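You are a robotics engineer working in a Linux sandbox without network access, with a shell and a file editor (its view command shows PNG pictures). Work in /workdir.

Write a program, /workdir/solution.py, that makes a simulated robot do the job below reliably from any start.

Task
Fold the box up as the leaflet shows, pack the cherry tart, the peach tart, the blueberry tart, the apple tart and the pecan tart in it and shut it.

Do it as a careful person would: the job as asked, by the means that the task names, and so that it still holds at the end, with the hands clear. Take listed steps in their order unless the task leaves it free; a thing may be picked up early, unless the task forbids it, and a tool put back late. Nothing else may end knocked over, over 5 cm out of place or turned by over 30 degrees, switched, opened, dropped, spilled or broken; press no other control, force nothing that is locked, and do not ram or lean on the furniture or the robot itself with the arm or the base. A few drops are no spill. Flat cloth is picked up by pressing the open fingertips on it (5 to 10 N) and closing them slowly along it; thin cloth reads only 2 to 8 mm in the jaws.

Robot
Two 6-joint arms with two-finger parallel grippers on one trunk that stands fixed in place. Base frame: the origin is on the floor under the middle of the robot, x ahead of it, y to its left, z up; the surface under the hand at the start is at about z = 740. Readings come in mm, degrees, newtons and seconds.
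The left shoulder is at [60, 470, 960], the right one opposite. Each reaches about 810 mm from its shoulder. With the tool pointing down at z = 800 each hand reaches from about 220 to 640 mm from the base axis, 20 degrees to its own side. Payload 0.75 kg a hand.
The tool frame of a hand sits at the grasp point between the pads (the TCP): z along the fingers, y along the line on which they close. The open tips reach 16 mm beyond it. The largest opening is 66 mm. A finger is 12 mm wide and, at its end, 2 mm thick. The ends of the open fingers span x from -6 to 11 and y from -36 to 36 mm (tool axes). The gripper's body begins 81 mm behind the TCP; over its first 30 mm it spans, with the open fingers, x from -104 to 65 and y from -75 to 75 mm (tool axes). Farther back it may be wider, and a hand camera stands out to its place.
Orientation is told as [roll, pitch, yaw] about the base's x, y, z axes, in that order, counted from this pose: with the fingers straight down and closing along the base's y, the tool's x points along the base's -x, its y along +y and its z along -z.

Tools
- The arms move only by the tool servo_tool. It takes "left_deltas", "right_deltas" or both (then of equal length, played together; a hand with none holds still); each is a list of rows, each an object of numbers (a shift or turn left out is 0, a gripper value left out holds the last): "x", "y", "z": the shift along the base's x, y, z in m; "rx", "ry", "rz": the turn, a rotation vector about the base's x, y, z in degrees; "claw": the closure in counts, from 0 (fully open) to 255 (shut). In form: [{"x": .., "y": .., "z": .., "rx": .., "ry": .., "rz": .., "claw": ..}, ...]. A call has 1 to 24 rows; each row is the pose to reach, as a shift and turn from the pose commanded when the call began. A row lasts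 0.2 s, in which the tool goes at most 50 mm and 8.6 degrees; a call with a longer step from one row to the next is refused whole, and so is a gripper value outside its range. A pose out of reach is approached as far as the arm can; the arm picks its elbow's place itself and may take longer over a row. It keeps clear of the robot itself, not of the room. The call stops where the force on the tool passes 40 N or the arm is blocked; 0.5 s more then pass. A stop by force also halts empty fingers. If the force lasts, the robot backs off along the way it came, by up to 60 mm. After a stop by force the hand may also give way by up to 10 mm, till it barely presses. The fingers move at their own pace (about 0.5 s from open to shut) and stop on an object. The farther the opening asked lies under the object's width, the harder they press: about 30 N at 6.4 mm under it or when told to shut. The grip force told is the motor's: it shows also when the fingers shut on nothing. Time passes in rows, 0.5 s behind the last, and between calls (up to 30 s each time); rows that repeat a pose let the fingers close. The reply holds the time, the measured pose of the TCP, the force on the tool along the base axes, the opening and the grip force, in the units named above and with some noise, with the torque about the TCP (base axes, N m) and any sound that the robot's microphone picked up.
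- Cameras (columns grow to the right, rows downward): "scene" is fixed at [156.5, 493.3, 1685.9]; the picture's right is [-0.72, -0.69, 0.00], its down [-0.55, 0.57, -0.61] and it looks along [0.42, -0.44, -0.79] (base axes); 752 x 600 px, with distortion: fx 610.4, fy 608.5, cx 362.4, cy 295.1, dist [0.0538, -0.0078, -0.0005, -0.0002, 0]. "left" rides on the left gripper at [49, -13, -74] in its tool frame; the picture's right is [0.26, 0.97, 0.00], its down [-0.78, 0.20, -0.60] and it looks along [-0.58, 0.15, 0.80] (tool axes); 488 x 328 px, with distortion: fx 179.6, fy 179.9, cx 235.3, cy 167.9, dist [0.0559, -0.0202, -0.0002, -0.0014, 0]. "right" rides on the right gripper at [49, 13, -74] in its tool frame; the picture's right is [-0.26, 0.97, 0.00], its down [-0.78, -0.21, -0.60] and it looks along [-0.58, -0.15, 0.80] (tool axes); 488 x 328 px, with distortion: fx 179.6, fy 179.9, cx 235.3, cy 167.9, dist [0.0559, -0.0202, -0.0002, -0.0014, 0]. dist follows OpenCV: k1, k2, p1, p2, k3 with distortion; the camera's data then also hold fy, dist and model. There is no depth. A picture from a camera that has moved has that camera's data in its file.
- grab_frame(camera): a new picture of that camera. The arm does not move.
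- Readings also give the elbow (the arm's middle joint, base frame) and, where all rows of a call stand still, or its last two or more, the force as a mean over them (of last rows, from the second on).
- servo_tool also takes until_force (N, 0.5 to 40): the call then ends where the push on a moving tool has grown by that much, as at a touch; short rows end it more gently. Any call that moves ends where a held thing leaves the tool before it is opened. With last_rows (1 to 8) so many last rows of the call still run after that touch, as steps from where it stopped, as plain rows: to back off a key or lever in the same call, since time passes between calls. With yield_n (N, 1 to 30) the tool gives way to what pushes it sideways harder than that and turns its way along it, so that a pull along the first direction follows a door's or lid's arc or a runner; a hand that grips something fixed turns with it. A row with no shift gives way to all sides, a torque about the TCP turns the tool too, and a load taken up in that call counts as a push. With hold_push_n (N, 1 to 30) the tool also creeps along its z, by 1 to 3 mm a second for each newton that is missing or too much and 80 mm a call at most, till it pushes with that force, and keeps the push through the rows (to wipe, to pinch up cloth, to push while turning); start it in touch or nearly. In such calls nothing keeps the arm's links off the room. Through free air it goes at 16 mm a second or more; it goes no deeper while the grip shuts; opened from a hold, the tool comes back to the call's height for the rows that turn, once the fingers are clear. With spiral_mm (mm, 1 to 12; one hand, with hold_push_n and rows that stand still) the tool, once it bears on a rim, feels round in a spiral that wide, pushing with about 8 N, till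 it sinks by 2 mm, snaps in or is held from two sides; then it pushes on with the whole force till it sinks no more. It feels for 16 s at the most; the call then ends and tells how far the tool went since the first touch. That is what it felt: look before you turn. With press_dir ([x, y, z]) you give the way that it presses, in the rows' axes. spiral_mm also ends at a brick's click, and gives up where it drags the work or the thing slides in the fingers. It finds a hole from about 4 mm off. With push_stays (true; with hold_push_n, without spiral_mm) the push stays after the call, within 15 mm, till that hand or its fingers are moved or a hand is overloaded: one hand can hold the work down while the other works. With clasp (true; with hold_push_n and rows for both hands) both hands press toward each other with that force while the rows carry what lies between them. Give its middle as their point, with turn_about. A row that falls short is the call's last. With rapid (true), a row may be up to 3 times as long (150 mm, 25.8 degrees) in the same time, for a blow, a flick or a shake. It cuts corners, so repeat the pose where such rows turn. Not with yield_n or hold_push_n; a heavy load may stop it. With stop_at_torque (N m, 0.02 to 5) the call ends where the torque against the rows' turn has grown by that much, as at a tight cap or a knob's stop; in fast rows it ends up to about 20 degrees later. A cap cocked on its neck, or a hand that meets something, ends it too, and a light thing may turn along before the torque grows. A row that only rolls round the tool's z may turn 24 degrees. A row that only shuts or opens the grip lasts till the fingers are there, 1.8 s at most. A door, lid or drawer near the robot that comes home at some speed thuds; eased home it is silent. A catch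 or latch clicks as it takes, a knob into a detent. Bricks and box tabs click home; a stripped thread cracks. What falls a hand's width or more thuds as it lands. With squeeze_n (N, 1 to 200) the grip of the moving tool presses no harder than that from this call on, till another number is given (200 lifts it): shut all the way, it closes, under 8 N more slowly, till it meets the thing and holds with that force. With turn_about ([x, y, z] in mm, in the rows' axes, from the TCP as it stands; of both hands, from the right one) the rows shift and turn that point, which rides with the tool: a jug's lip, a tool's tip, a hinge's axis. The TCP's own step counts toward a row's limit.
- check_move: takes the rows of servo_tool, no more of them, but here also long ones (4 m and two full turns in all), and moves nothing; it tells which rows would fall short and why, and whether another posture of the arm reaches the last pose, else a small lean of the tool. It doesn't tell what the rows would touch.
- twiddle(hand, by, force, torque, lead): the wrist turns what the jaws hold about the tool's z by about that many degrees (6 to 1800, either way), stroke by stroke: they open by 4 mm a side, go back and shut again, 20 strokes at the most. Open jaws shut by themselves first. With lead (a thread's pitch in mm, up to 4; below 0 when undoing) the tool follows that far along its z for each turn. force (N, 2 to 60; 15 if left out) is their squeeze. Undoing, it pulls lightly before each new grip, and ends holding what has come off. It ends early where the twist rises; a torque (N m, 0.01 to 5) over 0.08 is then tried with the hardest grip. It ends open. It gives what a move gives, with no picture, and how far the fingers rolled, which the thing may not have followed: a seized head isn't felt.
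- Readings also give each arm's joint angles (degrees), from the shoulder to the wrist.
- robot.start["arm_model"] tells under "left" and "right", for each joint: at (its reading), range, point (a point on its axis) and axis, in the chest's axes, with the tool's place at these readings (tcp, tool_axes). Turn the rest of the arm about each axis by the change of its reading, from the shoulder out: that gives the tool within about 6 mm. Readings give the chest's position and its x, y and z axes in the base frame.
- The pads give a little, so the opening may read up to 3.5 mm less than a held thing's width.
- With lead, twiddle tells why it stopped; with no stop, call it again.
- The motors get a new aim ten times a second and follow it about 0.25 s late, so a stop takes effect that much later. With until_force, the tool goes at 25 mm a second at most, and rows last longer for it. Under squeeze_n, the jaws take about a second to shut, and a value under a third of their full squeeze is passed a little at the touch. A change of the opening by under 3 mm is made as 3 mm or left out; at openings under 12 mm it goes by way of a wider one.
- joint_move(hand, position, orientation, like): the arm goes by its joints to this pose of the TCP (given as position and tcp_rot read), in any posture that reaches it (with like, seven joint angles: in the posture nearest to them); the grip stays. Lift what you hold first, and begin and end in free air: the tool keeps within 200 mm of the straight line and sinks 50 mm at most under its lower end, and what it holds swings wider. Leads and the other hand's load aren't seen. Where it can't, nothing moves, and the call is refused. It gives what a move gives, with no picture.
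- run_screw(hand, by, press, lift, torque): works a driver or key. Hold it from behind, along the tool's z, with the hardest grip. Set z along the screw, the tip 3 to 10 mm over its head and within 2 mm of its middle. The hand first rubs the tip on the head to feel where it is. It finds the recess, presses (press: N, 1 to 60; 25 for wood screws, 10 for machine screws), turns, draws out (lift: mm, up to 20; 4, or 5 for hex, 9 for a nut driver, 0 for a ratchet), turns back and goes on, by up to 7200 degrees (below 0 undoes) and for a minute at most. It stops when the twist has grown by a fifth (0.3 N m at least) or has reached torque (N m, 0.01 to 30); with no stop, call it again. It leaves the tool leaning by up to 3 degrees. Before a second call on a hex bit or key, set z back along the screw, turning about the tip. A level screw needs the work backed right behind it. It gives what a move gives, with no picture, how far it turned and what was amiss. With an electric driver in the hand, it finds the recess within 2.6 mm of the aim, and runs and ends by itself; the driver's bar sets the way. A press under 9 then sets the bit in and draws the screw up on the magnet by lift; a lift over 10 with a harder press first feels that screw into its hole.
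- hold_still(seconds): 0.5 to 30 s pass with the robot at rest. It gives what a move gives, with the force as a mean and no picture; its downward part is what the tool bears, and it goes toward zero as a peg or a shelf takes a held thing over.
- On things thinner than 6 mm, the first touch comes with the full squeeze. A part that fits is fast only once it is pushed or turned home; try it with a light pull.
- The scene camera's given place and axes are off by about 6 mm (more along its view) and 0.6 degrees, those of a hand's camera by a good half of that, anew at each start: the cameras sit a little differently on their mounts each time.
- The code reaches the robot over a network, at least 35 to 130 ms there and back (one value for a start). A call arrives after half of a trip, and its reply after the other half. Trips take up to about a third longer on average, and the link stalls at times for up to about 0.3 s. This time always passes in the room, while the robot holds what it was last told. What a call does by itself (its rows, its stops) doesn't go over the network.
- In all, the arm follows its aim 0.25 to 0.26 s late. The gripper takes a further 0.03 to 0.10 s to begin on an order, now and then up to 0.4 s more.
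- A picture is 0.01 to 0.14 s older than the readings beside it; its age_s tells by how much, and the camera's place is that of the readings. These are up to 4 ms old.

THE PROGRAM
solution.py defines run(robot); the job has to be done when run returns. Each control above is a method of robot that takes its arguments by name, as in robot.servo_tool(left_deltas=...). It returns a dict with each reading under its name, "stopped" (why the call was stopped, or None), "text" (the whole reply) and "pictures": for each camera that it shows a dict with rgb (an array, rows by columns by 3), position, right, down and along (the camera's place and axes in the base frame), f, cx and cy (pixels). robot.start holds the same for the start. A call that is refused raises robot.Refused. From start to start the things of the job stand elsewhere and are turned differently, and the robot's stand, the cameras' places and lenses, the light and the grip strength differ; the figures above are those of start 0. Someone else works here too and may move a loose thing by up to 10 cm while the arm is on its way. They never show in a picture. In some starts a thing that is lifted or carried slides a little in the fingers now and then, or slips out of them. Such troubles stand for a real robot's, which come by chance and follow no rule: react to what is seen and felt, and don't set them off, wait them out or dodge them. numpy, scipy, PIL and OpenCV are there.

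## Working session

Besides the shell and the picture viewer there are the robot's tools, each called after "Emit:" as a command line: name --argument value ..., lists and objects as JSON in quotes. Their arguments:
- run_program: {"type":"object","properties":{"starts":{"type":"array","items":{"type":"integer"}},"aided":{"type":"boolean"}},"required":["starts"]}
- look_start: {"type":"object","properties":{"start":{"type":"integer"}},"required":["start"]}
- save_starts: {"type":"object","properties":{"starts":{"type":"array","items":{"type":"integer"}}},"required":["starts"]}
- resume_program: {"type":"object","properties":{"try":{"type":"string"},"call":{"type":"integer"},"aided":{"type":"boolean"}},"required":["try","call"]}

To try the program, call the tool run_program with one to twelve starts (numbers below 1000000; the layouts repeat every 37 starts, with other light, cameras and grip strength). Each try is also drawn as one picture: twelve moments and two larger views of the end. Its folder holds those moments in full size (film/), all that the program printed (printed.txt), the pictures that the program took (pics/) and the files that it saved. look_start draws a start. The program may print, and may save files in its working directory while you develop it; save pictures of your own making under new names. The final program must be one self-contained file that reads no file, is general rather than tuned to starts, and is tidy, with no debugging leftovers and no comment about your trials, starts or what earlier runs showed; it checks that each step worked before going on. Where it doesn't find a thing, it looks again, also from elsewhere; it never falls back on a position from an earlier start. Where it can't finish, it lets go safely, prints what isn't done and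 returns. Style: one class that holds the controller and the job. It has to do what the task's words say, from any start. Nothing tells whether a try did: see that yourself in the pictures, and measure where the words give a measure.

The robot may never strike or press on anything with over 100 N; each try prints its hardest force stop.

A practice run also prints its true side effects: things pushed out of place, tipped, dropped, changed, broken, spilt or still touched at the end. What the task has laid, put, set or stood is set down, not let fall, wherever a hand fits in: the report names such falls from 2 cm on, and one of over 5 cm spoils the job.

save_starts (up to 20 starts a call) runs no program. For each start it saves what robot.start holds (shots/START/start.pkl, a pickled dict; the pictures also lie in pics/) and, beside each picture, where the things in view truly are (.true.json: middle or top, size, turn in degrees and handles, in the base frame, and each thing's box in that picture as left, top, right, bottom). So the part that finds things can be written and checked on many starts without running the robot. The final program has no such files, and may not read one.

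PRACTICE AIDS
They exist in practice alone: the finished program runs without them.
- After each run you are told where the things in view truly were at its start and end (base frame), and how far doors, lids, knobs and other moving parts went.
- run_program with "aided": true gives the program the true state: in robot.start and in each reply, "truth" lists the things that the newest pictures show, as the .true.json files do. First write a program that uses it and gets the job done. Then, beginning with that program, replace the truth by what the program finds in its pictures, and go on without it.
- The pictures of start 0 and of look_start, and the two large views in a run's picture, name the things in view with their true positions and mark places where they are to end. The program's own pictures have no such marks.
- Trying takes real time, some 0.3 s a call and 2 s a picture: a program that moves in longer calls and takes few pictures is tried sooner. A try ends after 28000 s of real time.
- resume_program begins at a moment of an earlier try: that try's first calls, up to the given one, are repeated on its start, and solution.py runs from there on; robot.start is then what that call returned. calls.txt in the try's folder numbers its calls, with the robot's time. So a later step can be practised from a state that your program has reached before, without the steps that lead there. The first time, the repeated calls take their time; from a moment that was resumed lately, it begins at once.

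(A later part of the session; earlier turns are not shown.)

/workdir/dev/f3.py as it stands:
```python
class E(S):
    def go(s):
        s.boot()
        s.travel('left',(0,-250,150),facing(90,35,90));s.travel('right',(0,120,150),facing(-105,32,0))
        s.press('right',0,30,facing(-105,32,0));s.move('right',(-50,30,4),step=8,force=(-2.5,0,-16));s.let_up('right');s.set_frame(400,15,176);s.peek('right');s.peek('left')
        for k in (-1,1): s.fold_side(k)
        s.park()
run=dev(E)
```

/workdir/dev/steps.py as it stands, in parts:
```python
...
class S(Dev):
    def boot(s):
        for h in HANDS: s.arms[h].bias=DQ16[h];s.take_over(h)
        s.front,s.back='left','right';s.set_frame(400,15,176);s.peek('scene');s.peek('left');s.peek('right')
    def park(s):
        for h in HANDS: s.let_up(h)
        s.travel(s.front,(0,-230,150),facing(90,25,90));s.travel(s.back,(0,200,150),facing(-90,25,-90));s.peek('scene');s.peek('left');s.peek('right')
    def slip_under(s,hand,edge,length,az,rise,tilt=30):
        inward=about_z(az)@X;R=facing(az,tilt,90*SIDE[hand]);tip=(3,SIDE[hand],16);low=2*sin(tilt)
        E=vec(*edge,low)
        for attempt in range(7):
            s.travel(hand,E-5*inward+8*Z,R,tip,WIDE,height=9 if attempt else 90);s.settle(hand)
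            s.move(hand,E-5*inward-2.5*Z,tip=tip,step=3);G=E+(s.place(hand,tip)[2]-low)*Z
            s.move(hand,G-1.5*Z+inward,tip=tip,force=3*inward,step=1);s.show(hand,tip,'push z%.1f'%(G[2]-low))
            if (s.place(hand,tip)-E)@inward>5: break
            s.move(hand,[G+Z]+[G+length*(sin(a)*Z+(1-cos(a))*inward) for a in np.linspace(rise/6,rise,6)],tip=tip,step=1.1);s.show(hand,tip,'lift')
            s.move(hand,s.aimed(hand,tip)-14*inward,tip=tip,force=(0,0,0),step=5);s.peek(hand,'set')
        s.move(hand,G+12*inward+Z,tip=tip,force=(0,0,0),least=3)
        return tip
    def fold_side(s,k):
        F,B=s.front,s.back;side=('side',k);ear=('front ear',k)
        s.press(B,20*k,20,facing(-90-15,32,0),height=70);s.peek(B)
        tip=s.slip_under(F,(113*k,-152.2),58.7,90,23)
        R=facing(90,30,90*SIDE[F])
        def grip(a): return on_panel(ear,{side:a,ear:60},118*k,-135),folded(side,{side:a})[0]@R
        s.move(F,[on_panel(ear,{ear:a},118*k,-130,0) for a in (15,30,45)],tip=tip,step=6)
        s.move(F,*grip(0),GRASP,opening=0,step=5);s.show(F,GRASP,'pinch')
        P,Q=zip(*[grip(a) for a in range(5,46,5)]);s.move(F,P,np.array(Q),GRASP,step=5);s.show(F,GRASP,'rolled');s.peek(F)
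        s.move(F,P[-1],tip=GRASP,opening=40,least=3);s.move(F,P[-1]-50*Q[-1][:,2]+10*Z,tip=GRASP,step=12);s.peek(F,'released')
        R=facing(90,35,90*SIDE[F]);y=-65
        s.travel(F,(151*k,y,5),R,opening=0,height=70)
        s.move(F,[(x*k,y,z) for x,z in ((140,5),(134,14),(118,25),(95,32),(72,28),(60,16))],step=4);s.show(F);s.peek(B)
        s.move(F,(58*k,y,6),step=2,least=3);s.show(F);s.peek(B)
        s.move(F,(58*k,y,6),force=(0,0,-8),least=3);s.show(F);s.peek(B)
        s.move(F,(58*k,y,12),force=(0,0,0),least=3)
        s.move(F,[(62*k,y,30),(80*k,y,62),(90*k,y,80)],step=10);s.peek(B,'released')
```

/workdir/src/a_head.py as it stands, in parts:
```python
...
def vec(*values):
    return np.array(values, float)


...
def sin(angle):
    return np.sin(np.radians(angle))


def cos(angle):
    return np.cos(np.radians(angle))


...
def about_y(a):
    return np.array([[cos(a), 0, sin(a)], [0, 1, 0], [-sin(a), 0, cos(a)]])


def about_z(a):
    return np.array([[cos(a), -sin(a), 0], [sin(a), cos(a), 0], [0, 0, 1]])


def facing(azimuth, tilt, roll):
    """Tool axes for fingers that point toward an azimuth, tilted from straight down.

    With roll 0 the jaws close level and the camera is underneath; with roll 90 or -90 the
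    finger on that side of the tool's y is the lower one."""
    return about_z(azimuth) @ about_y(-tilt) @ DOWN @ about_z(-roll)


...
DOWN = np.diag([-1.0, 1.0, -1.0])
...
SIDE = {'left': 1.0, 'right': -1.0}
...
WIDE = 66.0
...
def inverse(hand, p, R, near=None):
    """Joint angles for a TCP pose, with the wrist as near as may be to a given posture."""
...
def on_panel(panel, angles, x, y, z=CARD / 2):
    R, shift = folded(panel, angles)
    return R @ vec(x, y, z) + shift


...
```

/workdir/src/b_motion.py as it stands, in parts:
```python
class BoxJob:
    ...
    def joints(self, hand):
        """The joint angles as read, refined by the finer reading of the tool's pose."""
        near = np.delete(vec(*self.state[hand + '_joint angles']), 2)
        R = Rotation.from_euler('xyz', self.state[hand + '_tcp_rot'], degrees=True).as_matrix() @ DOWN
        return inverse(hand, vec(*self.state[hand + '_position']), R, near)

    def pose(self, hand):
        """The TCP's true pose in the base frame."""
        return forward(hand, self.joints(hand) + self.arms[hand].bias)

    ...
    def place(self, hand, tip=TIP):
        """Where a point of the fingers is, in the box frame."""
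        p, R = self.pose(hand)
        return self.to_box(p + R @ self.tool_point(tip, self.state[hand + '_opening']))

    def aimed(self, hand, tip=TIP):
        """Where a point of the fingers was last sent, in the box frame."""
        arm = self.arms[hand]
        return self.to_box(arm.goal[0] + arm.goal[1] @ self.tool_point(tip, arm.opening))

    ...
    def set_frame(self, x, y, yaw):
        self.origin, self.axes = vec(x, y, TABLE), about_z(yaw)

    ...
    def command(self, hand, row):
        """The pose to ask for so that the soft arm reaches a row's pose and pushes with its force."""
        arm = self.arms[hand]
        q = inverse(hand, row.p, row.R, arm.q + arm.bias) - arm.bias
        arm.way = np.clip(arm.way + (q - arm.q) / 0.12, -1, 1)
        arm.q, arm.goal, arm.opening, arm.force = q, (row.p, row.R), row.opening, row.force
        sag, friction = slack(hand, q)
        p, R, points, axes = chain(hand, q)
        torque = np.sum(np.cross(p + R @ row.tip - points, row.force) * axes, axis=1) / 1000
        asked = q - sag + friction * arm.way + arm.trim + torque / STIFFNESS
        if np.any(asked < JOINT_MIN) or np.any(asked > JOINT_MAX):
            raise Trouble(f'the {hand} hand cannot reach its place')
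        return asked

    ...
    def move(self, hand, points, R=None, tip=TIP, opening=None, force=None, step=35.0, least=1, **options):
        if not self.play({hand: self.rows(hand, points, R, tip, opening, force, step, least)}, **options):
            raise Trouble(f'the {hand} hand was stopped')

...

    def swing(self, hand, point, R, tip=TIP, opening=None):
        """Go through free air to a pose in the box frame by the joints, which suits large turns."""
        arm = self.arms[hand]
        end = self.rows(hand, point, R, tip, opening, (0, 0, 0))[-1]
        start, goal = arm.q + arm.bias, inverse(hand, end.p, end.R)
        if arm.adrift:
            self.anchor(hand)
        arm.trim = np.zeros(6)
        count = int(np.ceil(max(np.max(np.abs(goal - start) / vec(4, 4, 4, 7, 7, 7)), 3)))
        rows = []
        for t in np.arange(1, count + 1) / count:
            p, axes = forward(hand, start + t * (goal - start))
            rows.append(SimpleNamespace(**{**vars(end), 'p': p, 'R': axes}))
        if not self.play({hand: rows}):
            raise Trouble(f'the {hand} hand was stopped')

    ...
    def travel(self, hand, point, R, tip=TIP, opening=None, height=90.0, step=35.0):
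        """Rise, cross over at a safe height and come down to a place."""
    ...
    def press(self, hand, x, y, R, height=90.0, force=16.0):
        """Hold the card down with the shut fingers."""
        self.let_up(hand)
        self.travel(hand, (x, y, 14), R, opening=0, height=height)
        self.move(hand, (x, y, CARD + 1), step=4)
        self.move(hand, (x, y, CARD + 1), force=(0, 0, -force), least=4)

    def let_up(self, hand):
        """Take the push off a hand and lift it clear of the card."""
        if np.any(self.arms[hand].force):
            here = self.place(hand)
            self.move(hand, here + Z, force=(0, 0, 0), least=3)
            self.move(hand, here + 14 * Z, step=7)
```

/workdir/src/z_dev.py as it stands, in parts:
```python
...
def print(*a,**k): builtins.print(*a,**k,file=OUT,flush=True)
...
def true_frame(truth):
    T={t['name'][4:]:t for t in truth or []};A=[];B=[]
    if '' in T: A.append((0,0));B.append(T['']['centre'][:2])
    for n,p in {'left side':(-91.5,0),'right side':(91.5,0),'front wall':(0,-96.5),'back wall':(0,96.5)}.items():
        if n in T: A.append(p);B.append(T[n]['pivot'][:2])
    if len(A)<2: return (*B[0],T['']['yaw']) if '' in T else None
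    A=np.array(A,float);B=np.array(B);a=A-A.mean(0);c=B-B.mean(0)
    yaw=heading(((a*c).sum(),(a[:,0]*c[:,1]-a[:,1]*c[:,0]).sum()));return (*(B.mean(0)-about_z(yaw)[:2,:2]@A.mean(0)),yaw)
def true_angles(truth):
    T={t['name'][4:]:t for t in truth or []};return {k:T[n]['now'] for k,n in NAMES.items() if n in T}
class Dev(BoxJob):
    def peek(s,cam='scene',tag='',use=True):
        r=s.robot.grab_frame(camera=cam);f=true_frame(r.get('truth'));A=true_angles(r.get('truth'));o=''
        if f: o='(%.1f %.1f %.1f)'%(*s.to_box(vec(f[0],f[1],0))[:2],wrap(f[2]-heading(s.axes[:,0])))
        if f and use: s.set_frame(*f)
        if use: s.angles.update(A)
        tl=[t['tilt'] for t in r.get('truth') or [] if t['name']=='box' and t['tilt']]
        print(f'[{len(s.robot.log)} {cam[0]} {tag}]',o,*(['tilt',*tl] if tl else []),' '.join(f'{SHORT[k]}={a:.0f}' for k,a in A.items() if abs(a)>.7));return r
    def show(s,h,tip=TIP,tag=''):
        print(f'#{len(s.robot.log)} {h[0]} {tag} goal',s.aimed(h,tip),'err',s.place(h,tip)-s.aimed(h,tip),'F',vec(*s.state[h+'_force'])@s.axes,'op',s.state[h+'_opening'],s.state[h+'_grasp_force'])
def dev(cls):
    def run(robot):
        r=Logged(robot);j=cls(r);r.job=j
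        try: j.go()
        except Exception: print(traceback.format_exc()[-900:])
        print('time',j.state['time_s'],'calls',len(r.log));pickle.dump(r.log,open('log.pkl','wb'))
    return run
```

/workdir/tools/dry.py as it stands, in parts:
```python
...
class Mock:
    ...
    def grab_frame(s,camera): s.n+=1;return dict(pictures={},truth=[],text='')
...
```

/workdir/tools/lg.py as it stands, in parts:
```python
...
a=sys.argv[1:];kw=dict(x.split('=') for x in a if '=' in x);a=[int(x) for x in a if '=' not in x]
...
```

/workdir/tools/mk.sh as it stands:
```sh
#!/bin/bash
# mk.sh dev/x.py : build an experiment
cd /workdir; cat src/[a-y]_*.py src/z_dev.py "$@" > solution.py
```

View /workdir/v/a.png

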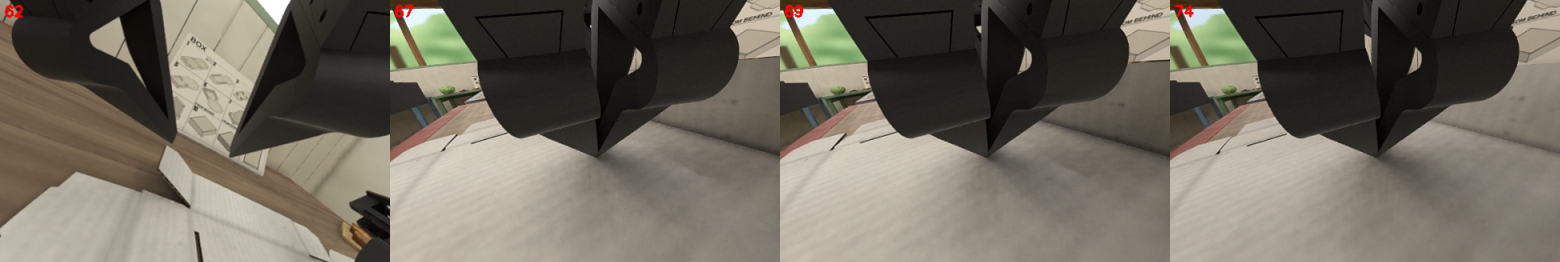

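```bash
cd /workdir && cat tools/lg.py; python3 - <<'E'
import pickle,glob,numpy as np
exec(open('/workdir/src/a_head.py').read())
np.set_printoptions(precision=2,suppress=True,linewidth=200)
L=pickle.load(open(sorted(glob.glob('runs/021*'))[-1]+'/log.pkl','rb'))
for n in (23,24,25,26,27,28,83,84,85,86,87):
    e=L[n-1];r=e['r'];a=e['arms']['left']
    near=np.delete(vec(*r['left_joint angles']),2)
    q=inverse('left',vec(*r['left_position']),Rotation.from_euler('xyz',r['left_tcp_rot'],degrees=True).as_matrix()@DOWN,near)
    print(n,r['left_position'],r['left_force'],'q',np.round(q),'dq',q-a['q'],'way',a['way'].round(1))
E
```

```text
import sys,glob,pickle,re
exec(open('dev/kin.py').read())
a=sys.argv[1:];kw=dict(x.split('=') for x in a if '=' in x);a=[int(x) for x in a if '=' not in x]
L=pickle.load(open(sorted(glob.glob('runs/'+kw.get('r','')+'*'))[-1]+'/log.pkl','rb'))
for n in range(a[0],a[1]+1):
    e=L[n-1];r=e['r']
    if e['kind']=='pic': continue
    print(n,*[f"{h[0]} {V(*r[h+'_position'])} F{V(*r[h+'_force'])}" for h in HANDS],(r['stopped'] or '')[:60])
23 [524.6, 136.4, 859.7] [-7.7, 4.8, -0.4] q [26. 43. 68. 32. 61.  2.] dq [-0.01 -0.21  0.38  0.03 -0.22  0.1 ] way [ 1.  1. -1. -1.  1.  1.]
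24 [523.2, 135.6, 778.8] [-0.8, 0.1, 1.5] q [27. 50. 70. 35. 53. -5.] dq [ 0.19 -0.28  0.49 -0.07 -0.25  0.13] way [ 1.  1.  1.  1. -1. -1.]
25 [523.8, 134.7, 771.4] [-11.3, 6.1, 7.9] q [26. 51. 70. 36. 53. -5.] dq [ 0.13 -0.31 -0.03  0.04  0.46  0.5 ] way [ 1.   1.   0.2  1.  -1.  -1. ]
26 [526.9, 131.0, 771.4] [0.8, 11.1, 9.3] q [27. 52. 69. 35. 53. -4.] dq [-0.13  0.07 -0.52 -0.34  0.28  0.22] way [ 1.   1.  -1.  -1.   0.6  1. ]
27 [525.3, 128.2, 784.4] [10.5, 5.4, -2.9] q [27. 51. 68. 34. 54. -3.] dq [-0.09  1.08 -0.17 -0.12 -0.74 -1.34] way [ 1. -1. -1. -1.  1.  1.]
28 [514.6, 108.9, 795.6] [0.1, 0.9, -3.9] q [29. 50. 68. 35. 55. -2.] dq [ 1.95  0.42 -1.01  0.05  0.4   0.48] way [ 1. -1. -1. -1.  1.  1.]
83 [488.7, 80.9, 842.9] [0.2, -0.3, -3.4] q [32. 43. 73. 40. 54. -0.] dq [-0.12  0.02 -0.13  0.01  0.1   0.04] way [-1. -1. -1. -1.  1.  1.]
84 [282.6, 152.4, 859.7] [4.8, -3.5, -2.4] q [ 44.   9. 127.  46.  31.  -0.] dq [-0.21  0.29 -0.37  0.29  0.26 -0.03] way [ 1. -1.  1.  1. -1.  1.]
85 [280.0, 155.2, 779.3] [1.0, -1.6, 1.9] q [ 44.  22. 130.  73.  22. -31.] dq [ 0.07 -0.34  0.4   0.71 -0.25 -0.98] way [ 1.  1.  1.  1. -1. -1.]
86 [278.9, 157.5, 770.0] [-12.8, 20.0, 26.7] q [ 44.  23. 130.  74.  22. -31.] dq [-0.14 -0.7   0.39 -2.08  0.24  3.29] way [ 1.   1.   0.2  1.  -1.  -1. ]
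87 [279.9, 155.2, 770.3] [3.4, -1.6, -0.6] q [ 44.  24. 129.  75.  22. -32.] dq [-0.93 -0.7   0.95 -0.29  0.64  0.6 ] way [ 1.  1. -1. -1. -1.  1.]
```

```bash
cd /workdir && python3 - <<'E'
s=open('src/b_motion.py').read()
s=s.replace("arm.way = np.clip(arm.way + (q - arm.q) / 0.12, -1, 1)","arm.way = arm.way + (np.sign(q - arm.q) - arm.way) * (1 - np.exp(-np.abs(q - arm.q) / 0.06))")
s=s.replace('''    def swing(self''','''    def stay(self, hand):
        """Take the place where the hand has got to for its aim."""
        arm = self.arms[hand]
        arm.q, arm.goal = self.joints(hand), self.pose(hand)

    def push(self, hand):
        """The force with which the hand reads to push, in the box frame."""
        return -vec(*self.state[hand + '_force']) @ self.axes

    def swing(self''')
open('src/b_motion.py','w').write(s)
E
cat > dev/f4.py <<'E'
class E(S):
    def feel(s,hand,tip,d,reach,step=.7):
        start=s.aimed(hand,tip);o='';lag=[];f=[]
        for t in np.arange(0,reach,step):
            if t: s.move(hand,start+t*d,tip=tip)
            lag.append((s.aimed(hand,tip)-s.place(hand,tip))@d);f.append(s.push(hand)@d)
            if lag[-1]>min(lag)+1.1 or f[-1]>min(f)+5: break
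        print('  lag',np.array(lag),'f',np.round(f).astype(int));s.stay(hand)
    def trial(s,hand,edge,length,panel,tilt,Fn,st):
        az=90;inward=about_z(az)@X;R=facing(az,tilt,90*SIDE[hand]);tip=(3,SIDE[hand],16);low=2*sin(tilt);E=vec(*edge,low)
        s.travel(hand,E-7*inward+10*Z,R,tip,WIDE,height=9 if s.aimed(hand)[2]<60 else 90)
        s.move(hand,E-7*inward+2*Z,tip=tip,step=3)
        s.feel(hand,tip,-Z,6);P=s.place(hand,tip);z=P[2]
        s.move(hand,vec(*(E-2.5*inward)[:2],z),tip=tip,step=1.5)
        s.feel(hand,tip,inward,7);G=s.place(hand,tip)
        s.move(hand,G,tip=tip,force=Fn*inward,least=3);G1=s.place(hand,tip)
        s.move(hand,G+2*Z,tip=tip,step=st);G2=s.place(hand,tip)
        s.move(hand,[G+length*(sin(a)*Z+(1-cos(a))*inward) for a in (5,10)],tip=tip,step=1.1);G3=s.place(hand,tip)
        r=s.robot.grab_frame(camera=hand);a=true_angles(r['truth']).get(panel,-9)
        print(tilt,Fn,st,'z %.1f'%(z-low),'G',G-E,G1-G,G2-G,G3-G,'card %.1f'%(length*sin(a)))
        s.move(hand,G-12*inward+12*Z,tip=tip,force=(0,0,0),step=5);s.set_frame(*true_frame(s.robot.grab_frame(camera=hand)['truth']))
    def go(s):
        s.boot()
        s.travel('left',(0,-250,150),facing(90,35,90));s.travel('right',(0,120,150),facing(-105,32,0))
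        s.press('right',0,30,facing(-105,32,0));s.move('right',(-50,30,4),step=8,force=(-2.5,0,-16));s.let_up('right');s.set_frame(400,15,176);s.peek('right');s.peek('left')
        for k in (-1,1):
            s.press('right',20*k,20,facing(-105,32,0),height=70);s.peek('right')
            for a in ((30,3,.25),(30,3,.5),(20,2,.25),(40,3,.25),(30,4,.25)): s.trial('left',(113*k,-152.2),58.7,('front ear',k),*a)
            s.move('left',(113*k,-170,100))
        s.park()
run=dev(E)
E
tools/mk.sh dev/steps.py dev/f4.py
```

```text
(no output)
```

Emit:
run_program --starts '[16]' --aided true

```text
start 16: the program ran to its end; ended at 237 s after 224 calls; force stops 0; side effects: none; picture: runs/022_start16/film.png
truly, at the start (base frame, mm): box middle [349.0, 18.0, 741.0], turned 176.0 degrees; cherry tart middle [596.0, -591.0, 760.0], turned 21.0 degrees; box inside top [349.0, 17.0, 743.0], turned 176.0 degrees; peach tart middle [568.0, -506.0, 760.0], turned 61.0 degrees; blueberry tart middle [531.0, -424.0, 760.0], turned 101.0 degrees; apple tart middle [508.0, 412.0, 760.0], turned 141.0 degrees; pecan tart middle [471.0, 499.0, 760.0], turned -179.0 degrees; box front wall middle [357.0, 139.0, 741.0], turned to -0.0 degrees (shut 90.0, open 0.0); box wall top middle [359.0, 166.0, 741.0], turned to -0.0 degrees (shut 90.0, open 0.0); box inner wall middle [361.0, 193.0, 741.0], turned to 0.0 degrees (shut 90.0, open 0.0); box right front ear middle [242.0, 149.0, 741.0], turned to -0.0 degrees (shut 90.0, open 0.0); box right side middle [233.0, 26.0, 741.0], turned to 0.0 degrees (shut 90.0, open 0.0); box left front ear middle [472.0, 133.0, 741.0], turned to -0.0 degrees (shut 90.0, open 0.0); box left side middle [464.0,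 10.0, 741.0], turned to 0.0 degrees (shut 90.0, open 0.0); box back wall middle [340.0, -102.0, 741.0], turned to -0.0 degrees (shut 90.0, open 0.0); box lid flap middle [325.0, -328.0, 741.0], turned to 0.0 degrees (shut 90.0, open 0.0)
truly, at the end (base frame, mm): box middle [391.0, 5.0, 742.0], turned 175.0 degrees; cherry tart middle [596.0, -591.0, 760.0], turned 21.0 degrees; box inside top [391.0, 3.0, 743.0], turned 175.0 degrees; peach tart middle [568.0, -506.0, 760.0], turned 61.0 degrees; blueberry tart middle [531.0, -424.0, 760.0], turned 101.0 degrees; apple tart middle [508.0, 412.0, 760.0], turned 141.0 degrees; pecan tart middle [471.0, 499.0, 760.0], turned -179.0 degrees; box lid middle [369.0, -230.0, 741.0], turned to -0.0 degrees (shut 90.0, open 0.0); box inner wall middle [408.0, 179.0, 742.0], turned to -0.0 degrees (shut 90.0, open 0.0); box back wall middle [380.0, -115.0, 741.0], turned to -0.0 degrees (shut 90.0, open 0.0); box wall top middle [406.0, 153.0, 742.0], turned to -0.0 degrees (shut 90.0, open 0.0); box left lid wing middle [474.0, -243.0, 742.0], turned to 0.0 degrees (shut 90.0, open 0.0); box right lid wing middle [263.0, -223.0, 742.0], turned to 0.0 degrees (shut 90.0, open 0.0); box front wall middle [403.0, 125.0, 742.0], turned to 0.0 degrees (shut 90.0, open 0.0); box left back ear middle [495.0, -125.0, 742.0], turned to 0.1 degrees (shut 90.0, open 0.0); box right back ear middle [265.0, -104.0, 742.0], turned to 0.1 degrees (shut 90.0, open 0.0)
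truly, parts that move: box front wall turns from 90 (shut) to 0 (open) degrees: -0 at the start, -0 to 0.1 on the way, 0 at the end; box wall top turns from 90 (shut) to 0 (open) degrees: -0 at the start, -0 to -0 on the way, -0 at the end; box inner wall turns from 90 (shut) to 0 (open) degrees: 0 at the start, 0 to 0 on the way, -0 at the end; box right front ear turns from 90 (shut) to 0 (open) degrees: -0 at the start, -0 to 10.8 on the way, 0 at the end; box right side turns from 90 (shut) to 0 (open) degrees: 0 at the start, 0 to 0.1 on the way, 0 at the end; box left front ear turns from 90 (shut) to 0 (open) degrees: -0 at the start, -0 to 13.9 on the way, 0.1 at the end; box left side turns from 90 (shut) to 0 (open) degrees: 0 at the start, 0 to 0.1 on the way, 0 at the end; box back wall turns from 90 (shut) to 0 (open) degrees: -0 at the start, -0 to -0 on the way, -0 at the end
```

```bash
cd /workdir && cat $(ls -d runs/*|tail -1)/out.txt
```

```text
[1 s ] (51.5 0.2 0.0) 
[2 l ] (0.0 0.0 0.0) 
[3 r ] (0.0 0.0 0.0) 
[15 r ] (3.8 5.5 -1.3) 
[16 l ] (0.0 0.0 0.0) 
[22 r ] (-0.1 -0.6 0.0) 
  lag [-0.7 -0.3  0.4  1. ] f [2 2 2 4]
  lag [-0.3  0.1 -0.4  0.2  0.8] f [3 3 4 3 4]
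30 3 0.25 z 0.9 G [-0.5 -0.5  0.9] [-0.1  0.4 -0.2] [0.4 0.8 1.2] [ 0.4  2.3 11.2] card 11.2
  lag [0.3 1.1 0.3 1.  1.7] f [2 2 3 1 4]
  lag [-0.1 -0.1 -0.1  0.2  1.1] f [-2  2  3  0  4]
30 3 0.5 z 0.9 G [-2.5 -0.8  1.4] [ 0.2  0.6 -0.5] [1.3 0.7 1. ] [ 0.9  2.2 10.8] card 11.2
  lag [-0.2  0.1  0.5  0.9  1.5] f [1 2 1 2 5]
  lag [0.9 1.  0.9 0.9 1.4 2.  2.7] f [4 3 3 3 4 4 7]
20 2 0.25 z 0.7 G [ 0.5 -1.   0.6] [-0.2  0.3  0.1] [0.2 0.3 2.1] [-0.   1.5 10.1] card 9.8
  lag [2.7 1.6 2.3 1.9 1.7 2.4 3. ] f [3 2 2 3 3 3 4]
  lag [ 1.  -0.1  0.2  0.8  1.   1.5] f [-2  1  2  1  1  3]
40 3 0.25 z 0.8 G [-2.3 -0.5  3.2] [ 7.7 19.   2.2] [ 8.9 20.4  6.1] [10.4 19.9 12.2] card -0.0
  lag [1.  0.7 0.5 0.8 1.7] f [2 2 2 3 3]
  lag [0.4 0.9 0.3 0.6 1.4 2. ] f [3 3 3 1 4 4]
30 4 0.25 z 0.9 G [-0.6 -1.   0.9] [-0.2  0.4 -0.1] [-0.1  1.   1.2] [-0.9  3.4 14. ] card 14.1
[122 r ] (0.0 0.0 -0.0) 
  lag [ 0.5 -0.4  0.2  0.4  1. ] f [3 3 4 2 6]
  lag [0.6 0.9 0.2 0.7 1.4] f [2 3 2 3 5]
30 3 0.25 z 0.2 G [-0.6 -1.1  0.1] [-0.1  0.4  0.1] [0.7 0.9 1.8] [ 1.   2.3 11.2] card 11.0
  lag [1.9 0.7 1.2 1.7 1.5 1.7 2.4] f [3 4 4 3 2 5 7]
  lag [0.2 0.4 0.5 1.1 1.6] f [0 2 3 4 5]
30 3 0.5 z 0.2 G [-1.4 -1.3  0. ] [0.3 0.2 0.1] [0.5 0.6 2.4] [ 0.9  1.9 10.2] card 10.5
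  lag [1.2 2.  1.5 1.6 2.1 1.9 2.4] f [2 2 3 4 2 3 5]
  lag [-0.3 -0.1  0.7  1.4] f [2 3 3 5]
20 2 0.25 z 0.2 G [-1.1 -1.8  0.1] [ 0.   0.8 -0.2] [0.4 1.2 2. ] [ 0.4  2.  10.5] card 10.2
  lag [0.8 0.6 0.6 0.9 1.  1.7] f [2 4 4 2 5 7]
  lag [4.4 4.9 5.5] f [16 16 16]
40 3 0.25 z 0.2 G [-2.3 -6.6 -0. ] [2.6 5.3 0.8] [4.  6.6 4. ] [ 4.5  8.8 12.8] card 0.6
  lag [0.6 1.  1.2 1.  0.9 1.6 2.2] f [3 3 3 2 3 6 7]
  lag [2.4 3.  3.4 2.5 2.1 2.3 2.8 3.5] f [12 11 15  8  7  8  9 11]
30 4 0.25 z 0.0 G [-1.9 -1.1  0.1] [-0.   0.2 -0.1] [0.7 0.6 1.9] [1.3 1.7 9.1] card 9.7
[222 s ] (2.3 2.2 -0.0) 
[223 l ] (0.0 0.0 0.0) 
[224 r ] (0.0 0.0 0.0) 
time 236.8 calls 224
```

```bash
cd /workdir
python3 - <<'E'
s=open('src/b_motion.py').read()
s+='''
    def touch_down(self, hand, tip):
        """Lower a fingertip in small steps until it lags behind, and tell its height there."""
        start, lags, pushes = self.aimed(hand, tip), [], []
        for depth in np.arange(0, 8, 0.7):
            self.move(hand, start - depth * Z, tip=tip)
            lags.append(self.place(hand, tip)[2] - self.aimed(hand, tip)[2])
            pushes.append(-self.push(hand)[2])
            if lags[-1] > min(lags) + 1.7 or (pushes[-1] > min(pushes) + 4.5 and lags[-1] > min(lags) + 0.6):
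                break
        self.stay(hand)
        return self.place(hand, tip)[2]
'''
open('src/b_motion.py','w').write(s)
s=open('dev/steps.py').read()
a=s.index('    def slip_under');b=s.index('    def fold_side')
s=s[:a]+'''    def slip_under(s,hand,edge,length,az,rise,panel,tilt=28):
        inward=about_z(az)@X;R=facing(az,tilt,90*SIDE[hand]);tip=(3,SIDE[hand],16)
        E=vec(*edge,0)-inward
        for attempt in range(5):
            s.travel(hand,E-4*inward+11*Z,R,tip,WIDE,height=9 if attempt else 90);s.move(hand,E-4*inward+3.5*Z,tip=tip,step=3)
            G=E+(s.touch_down(hand,tip)+.1)*Z
            s.move(hand,G,tip=tip,step=1);s.move(hand,G,tip=tip,force=3*inward,least=4);s.show(hand,tip,'push')
            s.move(hand,G+2*Z,tip=tip,step=.3)
            s.move(hand,[G+length*(sin(a)*Z+(1-cos(a))*inward) for a in np.linspace(rise/6,rise,6)],tip=tip,step=1.1);s.show(hand,tip,'lift')
            s.move(hand,s.aimed(hand,tip)-16*inward,tip=tip,force=(0,0,0),step=5);s.peek(hand,'set')
            if s.angles[panel]*length>200: break
        s.move(hand,G-6*inward+10*Z,tip=tip,step=8);s.move(hand,[G-5*inward+Z,G+12*inward+Z],tip=tip,step=3);s.show(hand,tip,'under')
        return tip
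'''+s[b:]
s=s.replace("58.7,90,23)","58.7,90,25,ear)")
a=s.index("        R=facing(90,35,90*SIDE[F]);y=-65")
s=s[:a]+'''        s.overfold_side(k)
    def overfold_side(s,k):
        F,B=s.front,s.back;side=('side',k)
        R=facing(90,35,90*SIDE[F]);y=-60;a0=s.angles[side]
        def rim(a): return on_panel(side,{side:a},139.8*k,y,0)+vec(7*k,0,-11)
        def face(a): return on_panel(side,{side:a},128*k,y,0)+vec(4*k*sin(a),0,0)
        s.travel(F,rim(a0)+vec(6*k,0,0),R,opening=0,height=70);s.show(F)
        for A in ((a0,a0+3,a0+6),(30,40),(50,60,70),(80,90,100)):
            s.move(F,[rim(a) for a in A],step=2.5);s.show(F);s.peek(B)
        for A in ((110,120,130),(140,150,160),(170,178)):
            s.move(F,[face(a) for a in A],step=4);s.show(F);s.peek(B)
        s.move(F,face(178),force=(0,0,-8),least=3);s.show(F);s.peek(B)
        s.move(F,face(170),force=(0,0,0),least=3)
        s.move(F,[face(a) for a in range(160,89,-10)]+[(112*k,y,45),(112*k,y,80)],step=10);s.peek(B,'released')
'''
open('dev/steps.py','w').write(s)
s=open('src/z_dev.py').read()
s=s.replace("'F',vec(*s.state[h+'_force'])@s.axes,'op',s.state[h+'_opening'],s.state[h+'_grasp_force'])","'F',np.round(vec(*s.state[h+'_force'])@s.axes).astype(int),'op',s.state[h+'_opening'])")
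open('src/z_dev.py','w').write(s)
E
tools/mk.sh dev/steps.py dev/f3.py && python3 tools/dry.py 16
```

```text
270 {'zl': 4} fold_side : P,Q=zip(*[grip(a) for a in range(5,46,5)]);s.move(F,P,np.array(Q),GRASP,step=5);s.show(F,G
calls 304 time 368
```

Emit:
run_program --starts '[16]' --aided true

```text
start 16: the program ran to its end; ended at 172 s after 131 calls; force stops 0; side effects: none; picture: runs/023_start16/film.png
truly, at the start (base frame, mm): box middle [349.0, 18.0, 741.0], turned 176.0 degrees; cherry tart middle [596.0, -591.0, 760.0], turned 21.0 degrees; box inside top [349.0, 17.0, 743.0], turned 176.0 degrees; peach tart middle [568.0, -506.0, 760.0], turned 61.0 degrees; blueberry tart middle [531.0, -424.0, 760.0], turned 101.0 degrees; apple tart middle [508.0, 412.0, 760.0], turned 141.0 degrees; pecan tart middle [471.0, 499.0, 760.0], turned -179.0 degrees; box front wall middle [357.0, 139.0, 741.0], turned to -0.0 degrees (shut 90.0, open 0.0); box wall top middle [359.0, 166.0, 741.0], turned to -0.0 degrees (shut 90.0, open 0.0); box inner wall middle [361.0, 193.0, 741.0], turned to 0.0 degrees (shut 90.0, open 0.0); box right front ear middle [242.0, 149.0, 741.0], turned to -0.0 degrees (shut 90.0, open 0.0); box right side middle [233.0, 26.0, 741.0], turned to 0.0 degrees (shut 90.0, open 0.0); box left front ear middle [472.0, 133.0, 741.0], turned to -0.0 degrees (shut 90.0, open 0.0); box left side middle [464.0, 10.0, 741.0], turned to 0.0 degrees (shut 90.0, open 0.0); box back wall middle [340.0, -102.0, 741.0], turned to -0.0 degrees (shut 90.0, open 0.0); box lid flap middle [325.0, -328.0, 741.0], turned to 0.0 degrees (shut 90.0, open 0.0)
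truly, at the end (base frame, mm): box middle [391.0, 7.0, 742.0], turned 174.0 degrees; cherry tart middle [596.0, -591.0, 760.0], turned 21.0 degrees; box inside top [391.0, 5.0, 743.0], turned 174.0 degrees; peach tart middle [568.0, -506.0, 760.0], turned 61.0 degrees; blueberry tart middle [531.0, -424.0, 760.0], turned 101.0 degrees; apple tart middle [508.0, 412.0, 760.0], turned 141.0 degrees; pecan tart middle [471.0, 499.0, 760.0], turned -179.0 degrees; box lid middle [368.0, -228.0, 741.0], turned to 0.0 degrees (shut 90.0, open 0.0); box inner wall middle [408.0, 181.0, 742.0], turned to -0.0 degrees (shut 90.0, open 0.0); box back wall middle [379.0, -113.0, 741.0], turned to -0.0 degrees (shut 90.0, open 0.0); box wall top middle [406.0, 155.0, 742.0], turned to -0.0 degrees (shut 90.0, open 0.0); box left lid wing middle [473.0, -242.0, 742.0], turned to 0.0 degrees (shut 90.0, open 0.0); box right lid wing middle [263.0, -221.0, 742.0], turned to 0.0 degrees (shut 90.0, open 0.0); box front wall middle [403.0, 127.0, 742.0], turned to 0.0 degrees (shut 90.0, open 0.0); box left back ear middle [494.0, -124.0, 748.0], turned to 0.1 degrees (shut 90.0, open 0.0); box right back ear middle [266.0, -101.0, 749.0], turned to 0.1 degrees (shut 90.0, open 0.0)
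truly, parts that move: box front wall turns from 90 (shut) to 0 (open) degrees: -0 at the start, -0 to 0.1 on the way, 0 at the end; box wall top turns from 90 (shut) to 0 (open) degrees: -0 at the start, -0 to -0 on the way, -0 at the end; box inner wall turns from 90 (shut) to 0 (open) degrees: 0 at the start, 0 to 0 on the way, -0 at the end; box right front ear turns from 90 (shut) to 0 (open) degrees: -0 at the start, -0 to 61.1 on the way, 32.7 at the end; box right side turns from 90 (shut) to 0 (open) degrees: 0 at the start, 0 to 41.6 on the way, 17.4 at the end; box left front ear turns from 90 (shut) to 0 (open) degrees: -0 at the start, -0 to 60.3 on the way, 31.5 at the end; box left side turns from 90 (shut) to 0 (open) degrees: 0 at the start, 0 to 39.5 on the way, 14.9 at the end; box back wall turns from 90 (shut) to 0 (open) degrees: -0 at the start, -0 to -0 on the way, -0 at the end
```

```bash
cd /workdir && cat $(ls -d runs/*|tail -1)/out.txt
```

```text
[1 s ] (51.5 0.2 0.0) 
[2 l ] (0.0 0.0 0.0) 
[3 r ] (0.0 0.0 0.0) 
[15 r ] (5.0 5.4 -1.6) 
[16 l ] (0.0 0.0 0.0) 
[22 r ] (-0.2 -0.0 -0.0) 
#33 l push goal [-113.  -153.2    1.9] err [ 0.6  0.5 -0.3] F [  4 -11   4] op 66.0
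#35 l lift goal [-113.  -147.7   26.7] err [0.1 4.9 6.6] F [ 1 -8  1] op 66.0
[37 l set] (-0.2 0.2 -0.3) FE-=11
#39 l under goal [-113.  -141.2    2.9] err [-1.3 -2.3  0.2] F [ 9 -5  2] op 66.0
#41 l pinch goal [-118.  -114.3   37.4] err [-3.1 -1.5  2.8] F [ 0 -2 10] op 2.0
#42 l rolled goal [ -84.8 -114.2   45.7] err [-3.2 -1.7  4.1] F [ 0 -2  4] op 2.2
[43 l ] (0.1 0.6 -0.2) S-=39 FE-=60
[46 l released] (0.0 0.0 0.0) S-=16 FE-=32
#48 l  goal [-151.3  -60.     2.6] err [-0.8 -0.8  0.1] F [11 -5  3] op 0.0
#49 l  goal [-143.8  -60.     7.4] err [-1.3 -0.6  0. ] F [-15   6  -5] op 0.0
[50 r ] (0.0 0.0 0.0) S-=19 FE-=32
#51 l  goal [-136.5  -60.    20.4] err [-3.9 -0.9  0.8] F [-16   7  -5] op 0.0
[52 r ] (0.0 0.0 0.0) S-=27 FE-=32
#53 l  goal [-116.4  -60.    35.4] err [-0.   0.6  1.1] F [-10   5  -4] op 0.0
[54 r ] (0.8 -0.1 0.2) S-=15 FE-=32
#55 l  goal [-91.6 -60.   38.3] err [0.2 0.4 0.6] F [-8  5 -2] op 0.0
[56 r ] (0.0 0.0 0.0) S-=15 FE-=32
#57 l  goal [-72.3 -60.   30.4] err [-1.1  0.1  0.3] F [-8  4 -3] op 0.0
[58 r ] (0.0 0.0 0.0) S-=15 FE-=32
#59 l  goal [-59.1 -60.   15.4] err [-0.8  0.9  2.1] F [-1 -1  1] op 0.0
[60 r ] (0.0 0.0 0.0) S-=15 FE-=32
#61 l  goal [-55.2 -60.    4.3] err [-0.2  0.1  0.9] F [-2  0  2] op 0.0
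[62 r ] (0.0 0.0 0.0) S-=15 FE-=32
#63 l  goal [-55.2 -60.    4.3] err [ 0.2  0.1 -1. ] F [-4 -1 15] op 0.0
[64 r ] (0.0 0.0 0.0) S-=15 FE-=32
[67 r released] (0.0 0.0 0.0) S-=15 FE-=32
[75 r ] (0.0 -0.4 -0.0) S-=15 FE-=32
#88 l push goal [ 113.  -153.2    1.1] err [-0.8  0.7  0. ] F [  2 -12   6] op 66.0
#90 l lift goal [ 113.  -147.7   25.9] err [4.2 7.4 2.4] F [ 0 -1 -4] op 65.7
[92 l set] (1.0 1.9 0.3) S-=15 FE+=4
#94 l under goal [ 113.  -141.2    2.1] err [-1.9 -2.3 -1.2] F [ 2 -4  3] op 65.9
#96 l pinch goal [ 118.  -114.3   37.4] err [-1.1 -1.4  3.2] F [ 4 -9 14] op 2.1
#97 l rolled goal [  84.8 -114.2   45.7] err [-0.7 -0.6  1.1] F [ 8 -6  5] op 2.1
[98 l ] (0.4 0.0 0.0) S-=15 S+=42 FE+=61
[101 l released] (0.0 0.0 0.0) S-=15 S+=17 FE+=33
#103 l  goal [151.1 -60.    3.3] err [0.2 1.2 1.8] F [ 3 -3  3] op 0.0
#104 l  goal [143.5 -60.    8.1] err [ 5.7  1.6 -2.4] F [ 6 -1 -3] op 0.0
[105 r ] (0.2 0.0 -0.0) S-=15 S+=19 FE+=33
#106 l  goal [136.5 -60.   20.4] err [-0.5  0.8  1.1] F [ 0  0 -3] op 0.0
[107 r ] (0.0 0.0 0.0) S-=15 S+=17 FE+=33
#108 l  goal [116.4 -60.   35.4] err [-1.8  0.9  1.6] F [ 1 -1 -3] op 0.0
[109 r ] (0.0 0.0 0.0) S-=15 S+=17 FE+=33
#110 l  goal [ 91.6 -60.   38.3] err [-0.4  0.3  0.6] F [ 4 -3  2] op 0.0
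[111 r ] (0.0 0.0 0.0) S-=15 S+=17 FE+=33
#112 l  goal [ 72.3 -60.   30.4] err [-0.6 -0.3 -0.1] F [ 5 -3  3] op 0.0
[113 r ] (0.0 0.0 0.0) S-=15 S+=17 FE+=33
#114 l  goal [ 59.1 -60.   15.4] err [-0.5  0.   0.8] F [ 5 -2  3] op 0.0
[115 r ] (0.0 0.0 0.0) S-=15 S+=17 FE+=33
#116 l  goal [ 55.2 -60.    4.3] err [-1.9  0.9  0.7] F [ 3 -3  4] op 0.0
[117 r ] (0.0 0.0 0.0) S-=15 S+=17 FE+=33
#118 l  goal [ 55.2 -60.    4.3] err [-2.   0.6 -1.3] F [ 4 -4 14] op 0.0
[119 r ] (0.0 0.0 0.0) S-=15 S+=17 FE+=33
[122 r released] (0.0 0.0 0.0) S-=15 S+=17 FE+=33
[129 s ] (0.8 1.1 -0.0) 
[130 l ] (0.0 0.0 0.0) 
[131 r ] (0.0 0.0 0.0) 
time 171.9 calls 131
```

```bash
cd /workdir
python3 - <<'E'
s=open('dev/steps.py').read()
a=s.index('    def slip_under')
s=s[:a]+'''    def lift_edge(s,hand,edge,inward,length,rise,panel,R,tip):
        E=vec(*edge,0)-inward
        for attempt in range(5):
            s.travel(hand,E-4*inward+11*Z,R,tip,WIDE,height=9 if attempt else 70);s.move(hand,E-4*inward+3*Z,tip=tip,step=3)
            G=E+(s.touch_down(hand,tip)+.1)*Z
            s.move(hand,G,tip=tip,step=1);s.move(hand,G,tip=tip,force=3*inward,least=4);s.show(hand,tip,'push')
            s.move(hand,G+2*Z,tip=tip,step=.3)
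            s.move(hand,[G+length*(sin(a)*Z+(1-cos(a))*inward) for a in np.linspace(rise/6,rise,6)],tip=tip,force=3*(cos(rise)*inward-sin(rise)*Z),step=1.1);s.show(hand,tip,'lift')
            s.move(hand,[G+length*sin(rise/2)*Z-8*inward],tip=tip,force=(0,0,0),step=5);s.peek(hand,'set')
            if s.angles[panel]>rise/4: break
        return G
    def fold_side(s,k):
        F,B=s.front,s.back;side=('side',k);y=-55;inward=-k*X
        s.press(B,15*k,35,facing(-90-15,32,0),height=70);s.peek(B)
        R=about_y(8*k)@facing(90,25,0);tip=(8,-k,16)
        G=s.lift_edge(F,(139.8*k,y),inward,48.3,38,side,R,tip);a0=s.angles[side]
        def rim(a): return on_panel(side,{side:a},139.8*k,y,0)+vec(-1*k,0,-10)
        def face(a): return on_panel(side,{side:a},129*k,y,0)
        s.move(F,[G-5*inward+Z,vec(*rim(a0)[:2],G[2]+1)],tip=tip,step=3);s.move(F,s.aimed(F,tip),tip=tip,force=2*inward,least=2);s.show(F,tip)
        for A in ((a0+5,a0+10,40),(50,60,70)):
            s.move(F,[rim(a) for a in A],tip=tip,step=2.5);s.show(F,tip);s.peek(F)
        for A in ((80,90,100,110),(120,130,140),(150,160,170),(180,)):
            s.move(F,[face(a) for a in A],tip=tip,force=2*(inward*sin(A[-1])+Z*cos(A[-1])),step=4);s.show(F,tip);s.peek(F)
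        s.move(F,face(180),tip=tip,force=(0,0,-8),least=3);s.show(F,tip);s.peek(F)
        s.move(F,face(170),tip=tip,force=(0,0,0),least=3)
        s.move(F,[face(a) for a in range(160,89,-10)]+[(104*k,y,42),(106*k,y,80)],tip=tip,step=10);s.peek(F,'released')
'''
open('dev/steps.py','w').write(s)
E
tools/mk.sh dev/steps.py dev/f3.py && python3 tools/dry.py 16
```

```text
137 {'gap': 18} fold_side : s.move(F,[face(a) for a in A],tip=tip,force=2*(inward*sin(A[-1])+Z*cos(A[-1])),step=4);s.s
139 {'gap': 7} fold_side : s.move(F,[face(a) for a in A],tip=tip,force=2*(inward*sin(A[-1])+Z*cos(A[-1])),step=4);s.s
141 {'gap': 3} fold_side : s.move(F,[face(a) for a in A],tip=tip,force=2*(inward*sin(A[-1])+Z*cos(A[-1])),step=4);s.s
143 {'gap': 2} fold_side : s.move(F,[face(a) for a in A],tip=tip,force=2*(inward*sin(A[-1])+Z*cos(A[-1])),step=4);s.s
147 {'gap': 1} fold_side : s.move(F,face(170),tip=tip,force=(0,0,0),least=3)
148 {'gap': 7} fold_side : s.move(F,[face(a) for a in range(160,89,-10)]+[(104*k,y,42),(106*k,y,80)],tip=tip,step=10)
158 {'gap': 20} lift_edge : s.travel(hand,E-4*inward+11*Z,R,tip,WIDE,height=9 if attempt else 70);s.move(hand,E-4*inwa
270 {'gap': 20} fold_side : s.move(F,[face(a) for a in A],tip=tip,force=2*(inward*sin(A[-1])+Z*cos(A[-1])),step=4);s.s
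272 {'gap': 6} fold_side : s.move(F,[face(a) for a in A],tip=tip,force=2*(inward*sin(A[-1])+Z*cos(A[-1])),step=4);s.s
274 {'gap': 1} fold_side : s.move(F,[face(a) for a in A],tip=tip,force=2*(inward*sin(A[-1])+Z*cos(A[-1])),step=4);s.s
276 {'gap': 2} fold_side : s.move(F,[face(a) for a in A],tip=tip,force=2*(inward*sin(A[-1])+Z*cos(A[-1])),step=4);s.s
281 {'gap': 3} fold_side : s.move(F,[face(a) for a in range(160,89,-10)]+[(104*k,y,42),(106*k,y,80)],tip=tip,step=10)
calls 291 time 356
```

```bash
cd /workdir && sed -i 's/s.press(B,15\*k,35,facing(-90-15,32,0),height=70)/s.press(B,15*k,45,facing(-90-15,35,-90),height=70)/' dev/steps.py && sed -i 's/facing(-105,32,0)/facing(-105,35,-90)/g' dev/f3.py && tools/mk.sh dev/steps.py dev/f3.py && python3 tools/dry.py 16
```

```text
13 {'zr': -1} let_up : self.move(hand, here + Z, force=(0, 0, 0), least=3)
calls 291 time 353
```

Emit:
run_program --starts '[16]' --aided true

```text
start 16: the program ran to its end; ended at 31 s after 24 calls; force stops 0; side effects: tart box is still touched; picture: runs/024_start16/film.png
truly, at the start (base frame, mm): box middle [349.0, 18.0, 741.0], turned 176.0 degrees; cherry tart middle [596.0, -591.0, 760.0], turned 21.0 degrees; box inside top [349.0, 17.0, 743.0], turned 176.0 degrees; peach tart middle [568.0, -506.0, 760.0], turned 61.0 degrees; blueberry tart middle [531.0, -424.0, 760.0], turned 101.0 degrees; apple tart middle [508.0, 412.0, 760.0], turned 141.0 degrees; pecan tart middle [471.0, 499.0, 760.0], turned -179.0 degrees; box front wall middle [357.0, 139.0, 741.0], turned to -0.0 degrees (shut 90.0, open 0.0); box wall top middle [359.0, 166.0, 741.0], turned to -0.0 degrees (shut 90.0, open 0.0); box inner wall middle [361.0, 193.0, 741.0], turned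 to 0.0 degrees (shut 90.0, open 0.0); box right front ear middle [242.0, 149.0, 741.0], turned to -0.0 degrees (shut 90.0, open 0.0); box right side middle [233.0, 26.0, 741.0], turned to 0.0 degrees (shut 90.0, open 0.0); box left front ear middle [472.0, 133.0, 741.0], turned to -0.0 degrees (shut 90.0, open 0.0); box left side middle [464.0, 10.0, 741.0], turned to 0.0 degrees (shut 90.0, open 0.0); box back wall middle [340.0, -102.0, 741.0], turned to -0.0 degrees (shut 90.0, open 0.0); box lid flap middle [325.0, -328.0, 741.0], turned to 0.0 degrees (shut 90.0, open 0.0)
truly, at the end (base frame, mm): box middle [398.0, 9.0, 741.0], turned 174.0 degrees; cherry tart middle [596.0, -591.0, 760.0], turned 21.0 degrees; box inside top [398.0, 7.0, 743.0], turned 174.0 degrees; peach tart middle [568.0, -506.0, 760.0], turned 61.0 degrees; blueberry tart middle [531.0, -424.0, 760.0], turned 101.0 degrees; apple tart middle [508.0, 412.0, 760.0], turned 141.0 degrees; pecan tart middle [471.0, 499.0, 760.0], turned -179.0 degrees; box left side middle [513.0, -4.0, 742.0], turned to 0.0 degrees (shut 90.0, open 0.0); box back wall middle [385.0, -111.0, 741.0], turned to 0.0 degrees (shut 90.0, open 0.0); box left front ear middle [527.0, 118.0, 742.0], turned to 0.0 degrees (shut 90.0, open 0.0); box left back ear middle [500.0, -123.0, 742.0], turned to 0.1 degrees (shut 90.0, open 0.0); box front wall middle [412.0, 129.0, 742.0], turned to 0.0 degrees (shut 90.0, open 0.0); box right side middle [283.0, 22.0, 742.0], turned to 0.1 degrees (shut 90.0, open 0.0); box right back ear middle [270.0, -98.0, 742.0], turned to 0.0 degrees (shut 90.0, open 0.0); box wall top middle [415.0, 156.0, 742.0], turned to 0.0 degrees (shut 90.0, open 0.0); box inner wall middle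 [418.0, 183.0, 742.0], turned to -0.0 degrees (shut 90.0, open 0.0)
truly, parts that move: box front wall turns from 90 (shut) to 0 (open) degrees: -0 at the start, -0 to -0 on the way, 0 at the end; box wall top turns from 90 (shut) to 0 (open) degrees: -0 at the start, -0 to -0 on the way, 0 at the end; box inner wall turns from 90 (shut) to 0 (open) degrees: 0 at the start, 0 to 0 on the way, -0 at the end; box right front ear turns from 90 (shut) to 0 (open) degrees: -0 at the start, -0 to -0 on the way, 0 at the end; box right side turns from 90 (shut) to 0 (open) degrees: 0 at the start, 0 to 0.1 on the way, 0.1 at the end; box left front ear turns from 90 (shut) to 0 (open) degrees: -0 at the start, -0 to -0 on the way, 0 at the end; box left side turns from 90 (shut) to 0 (open) degrees: 0 at the start, 0 to 0 on the way, 0 at the end; box back wall turns from 90 (shut) to 0 (open) degrees: -0 at the start, -0 to -0 on the way, 0 at the end
```

```bash
cd /workdir && cat $(ls -d runs/*|tail -1)/out.txt
```

```text
[1 s ] (51.5 0.2 0.0) 
[2 l ] (0.0 0.0 0.0) 
[3 r ] (0.0 0.0 0.0) 
[15 r ] (1.6 6.3 -2.6) 
[16 l ] (0.0 0.0 0.0) 
[22 r ] (0.0 -0.2 0.1) 
.angles[side]
  File "solution.py", line 454, in lift_edge
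    s.travel(hand,E-4*inward+11*Z,R,tip,WIDE,height=9 if attempt else 70);s.move(hand,E-4*inward+3*Z,tip=tip,step=3)
                                                                          ~~~~~~^^^^^^^^^^^^^^^^^^^^^^^^^^^^^^^^^^^^
  File "solution.py", line 314, in move
    if not self.play({hand: self.rows(hand, points, R, tip, opening, force, step, least)}, **options):
           ~~~~~~~~~^^^^^^^^^^^^^^^^^^^^^^^^^^^^^^^^^^^^^^^^^^^^^^^^^^^^^^^^^^^^^^^^^^^^^^^^^^^^^^^^^
  File "solution.py", line 281, in play
    asked = {hand: self.command(hand, own[min(i, len(own) - 1)]) for hand, own in rows.items()}
                   ~~~~~~~~~~~~^^^^^^^^^^^^^^^^^^^^^^^^^^^^^^^^^
  File "solution.py", line 244, in command
    raise Trouble(f'the {hand} hand cannot reach its place')
<run_path>.Trouble: the left hand cannot reach its place

time 31.1 calls 24
```

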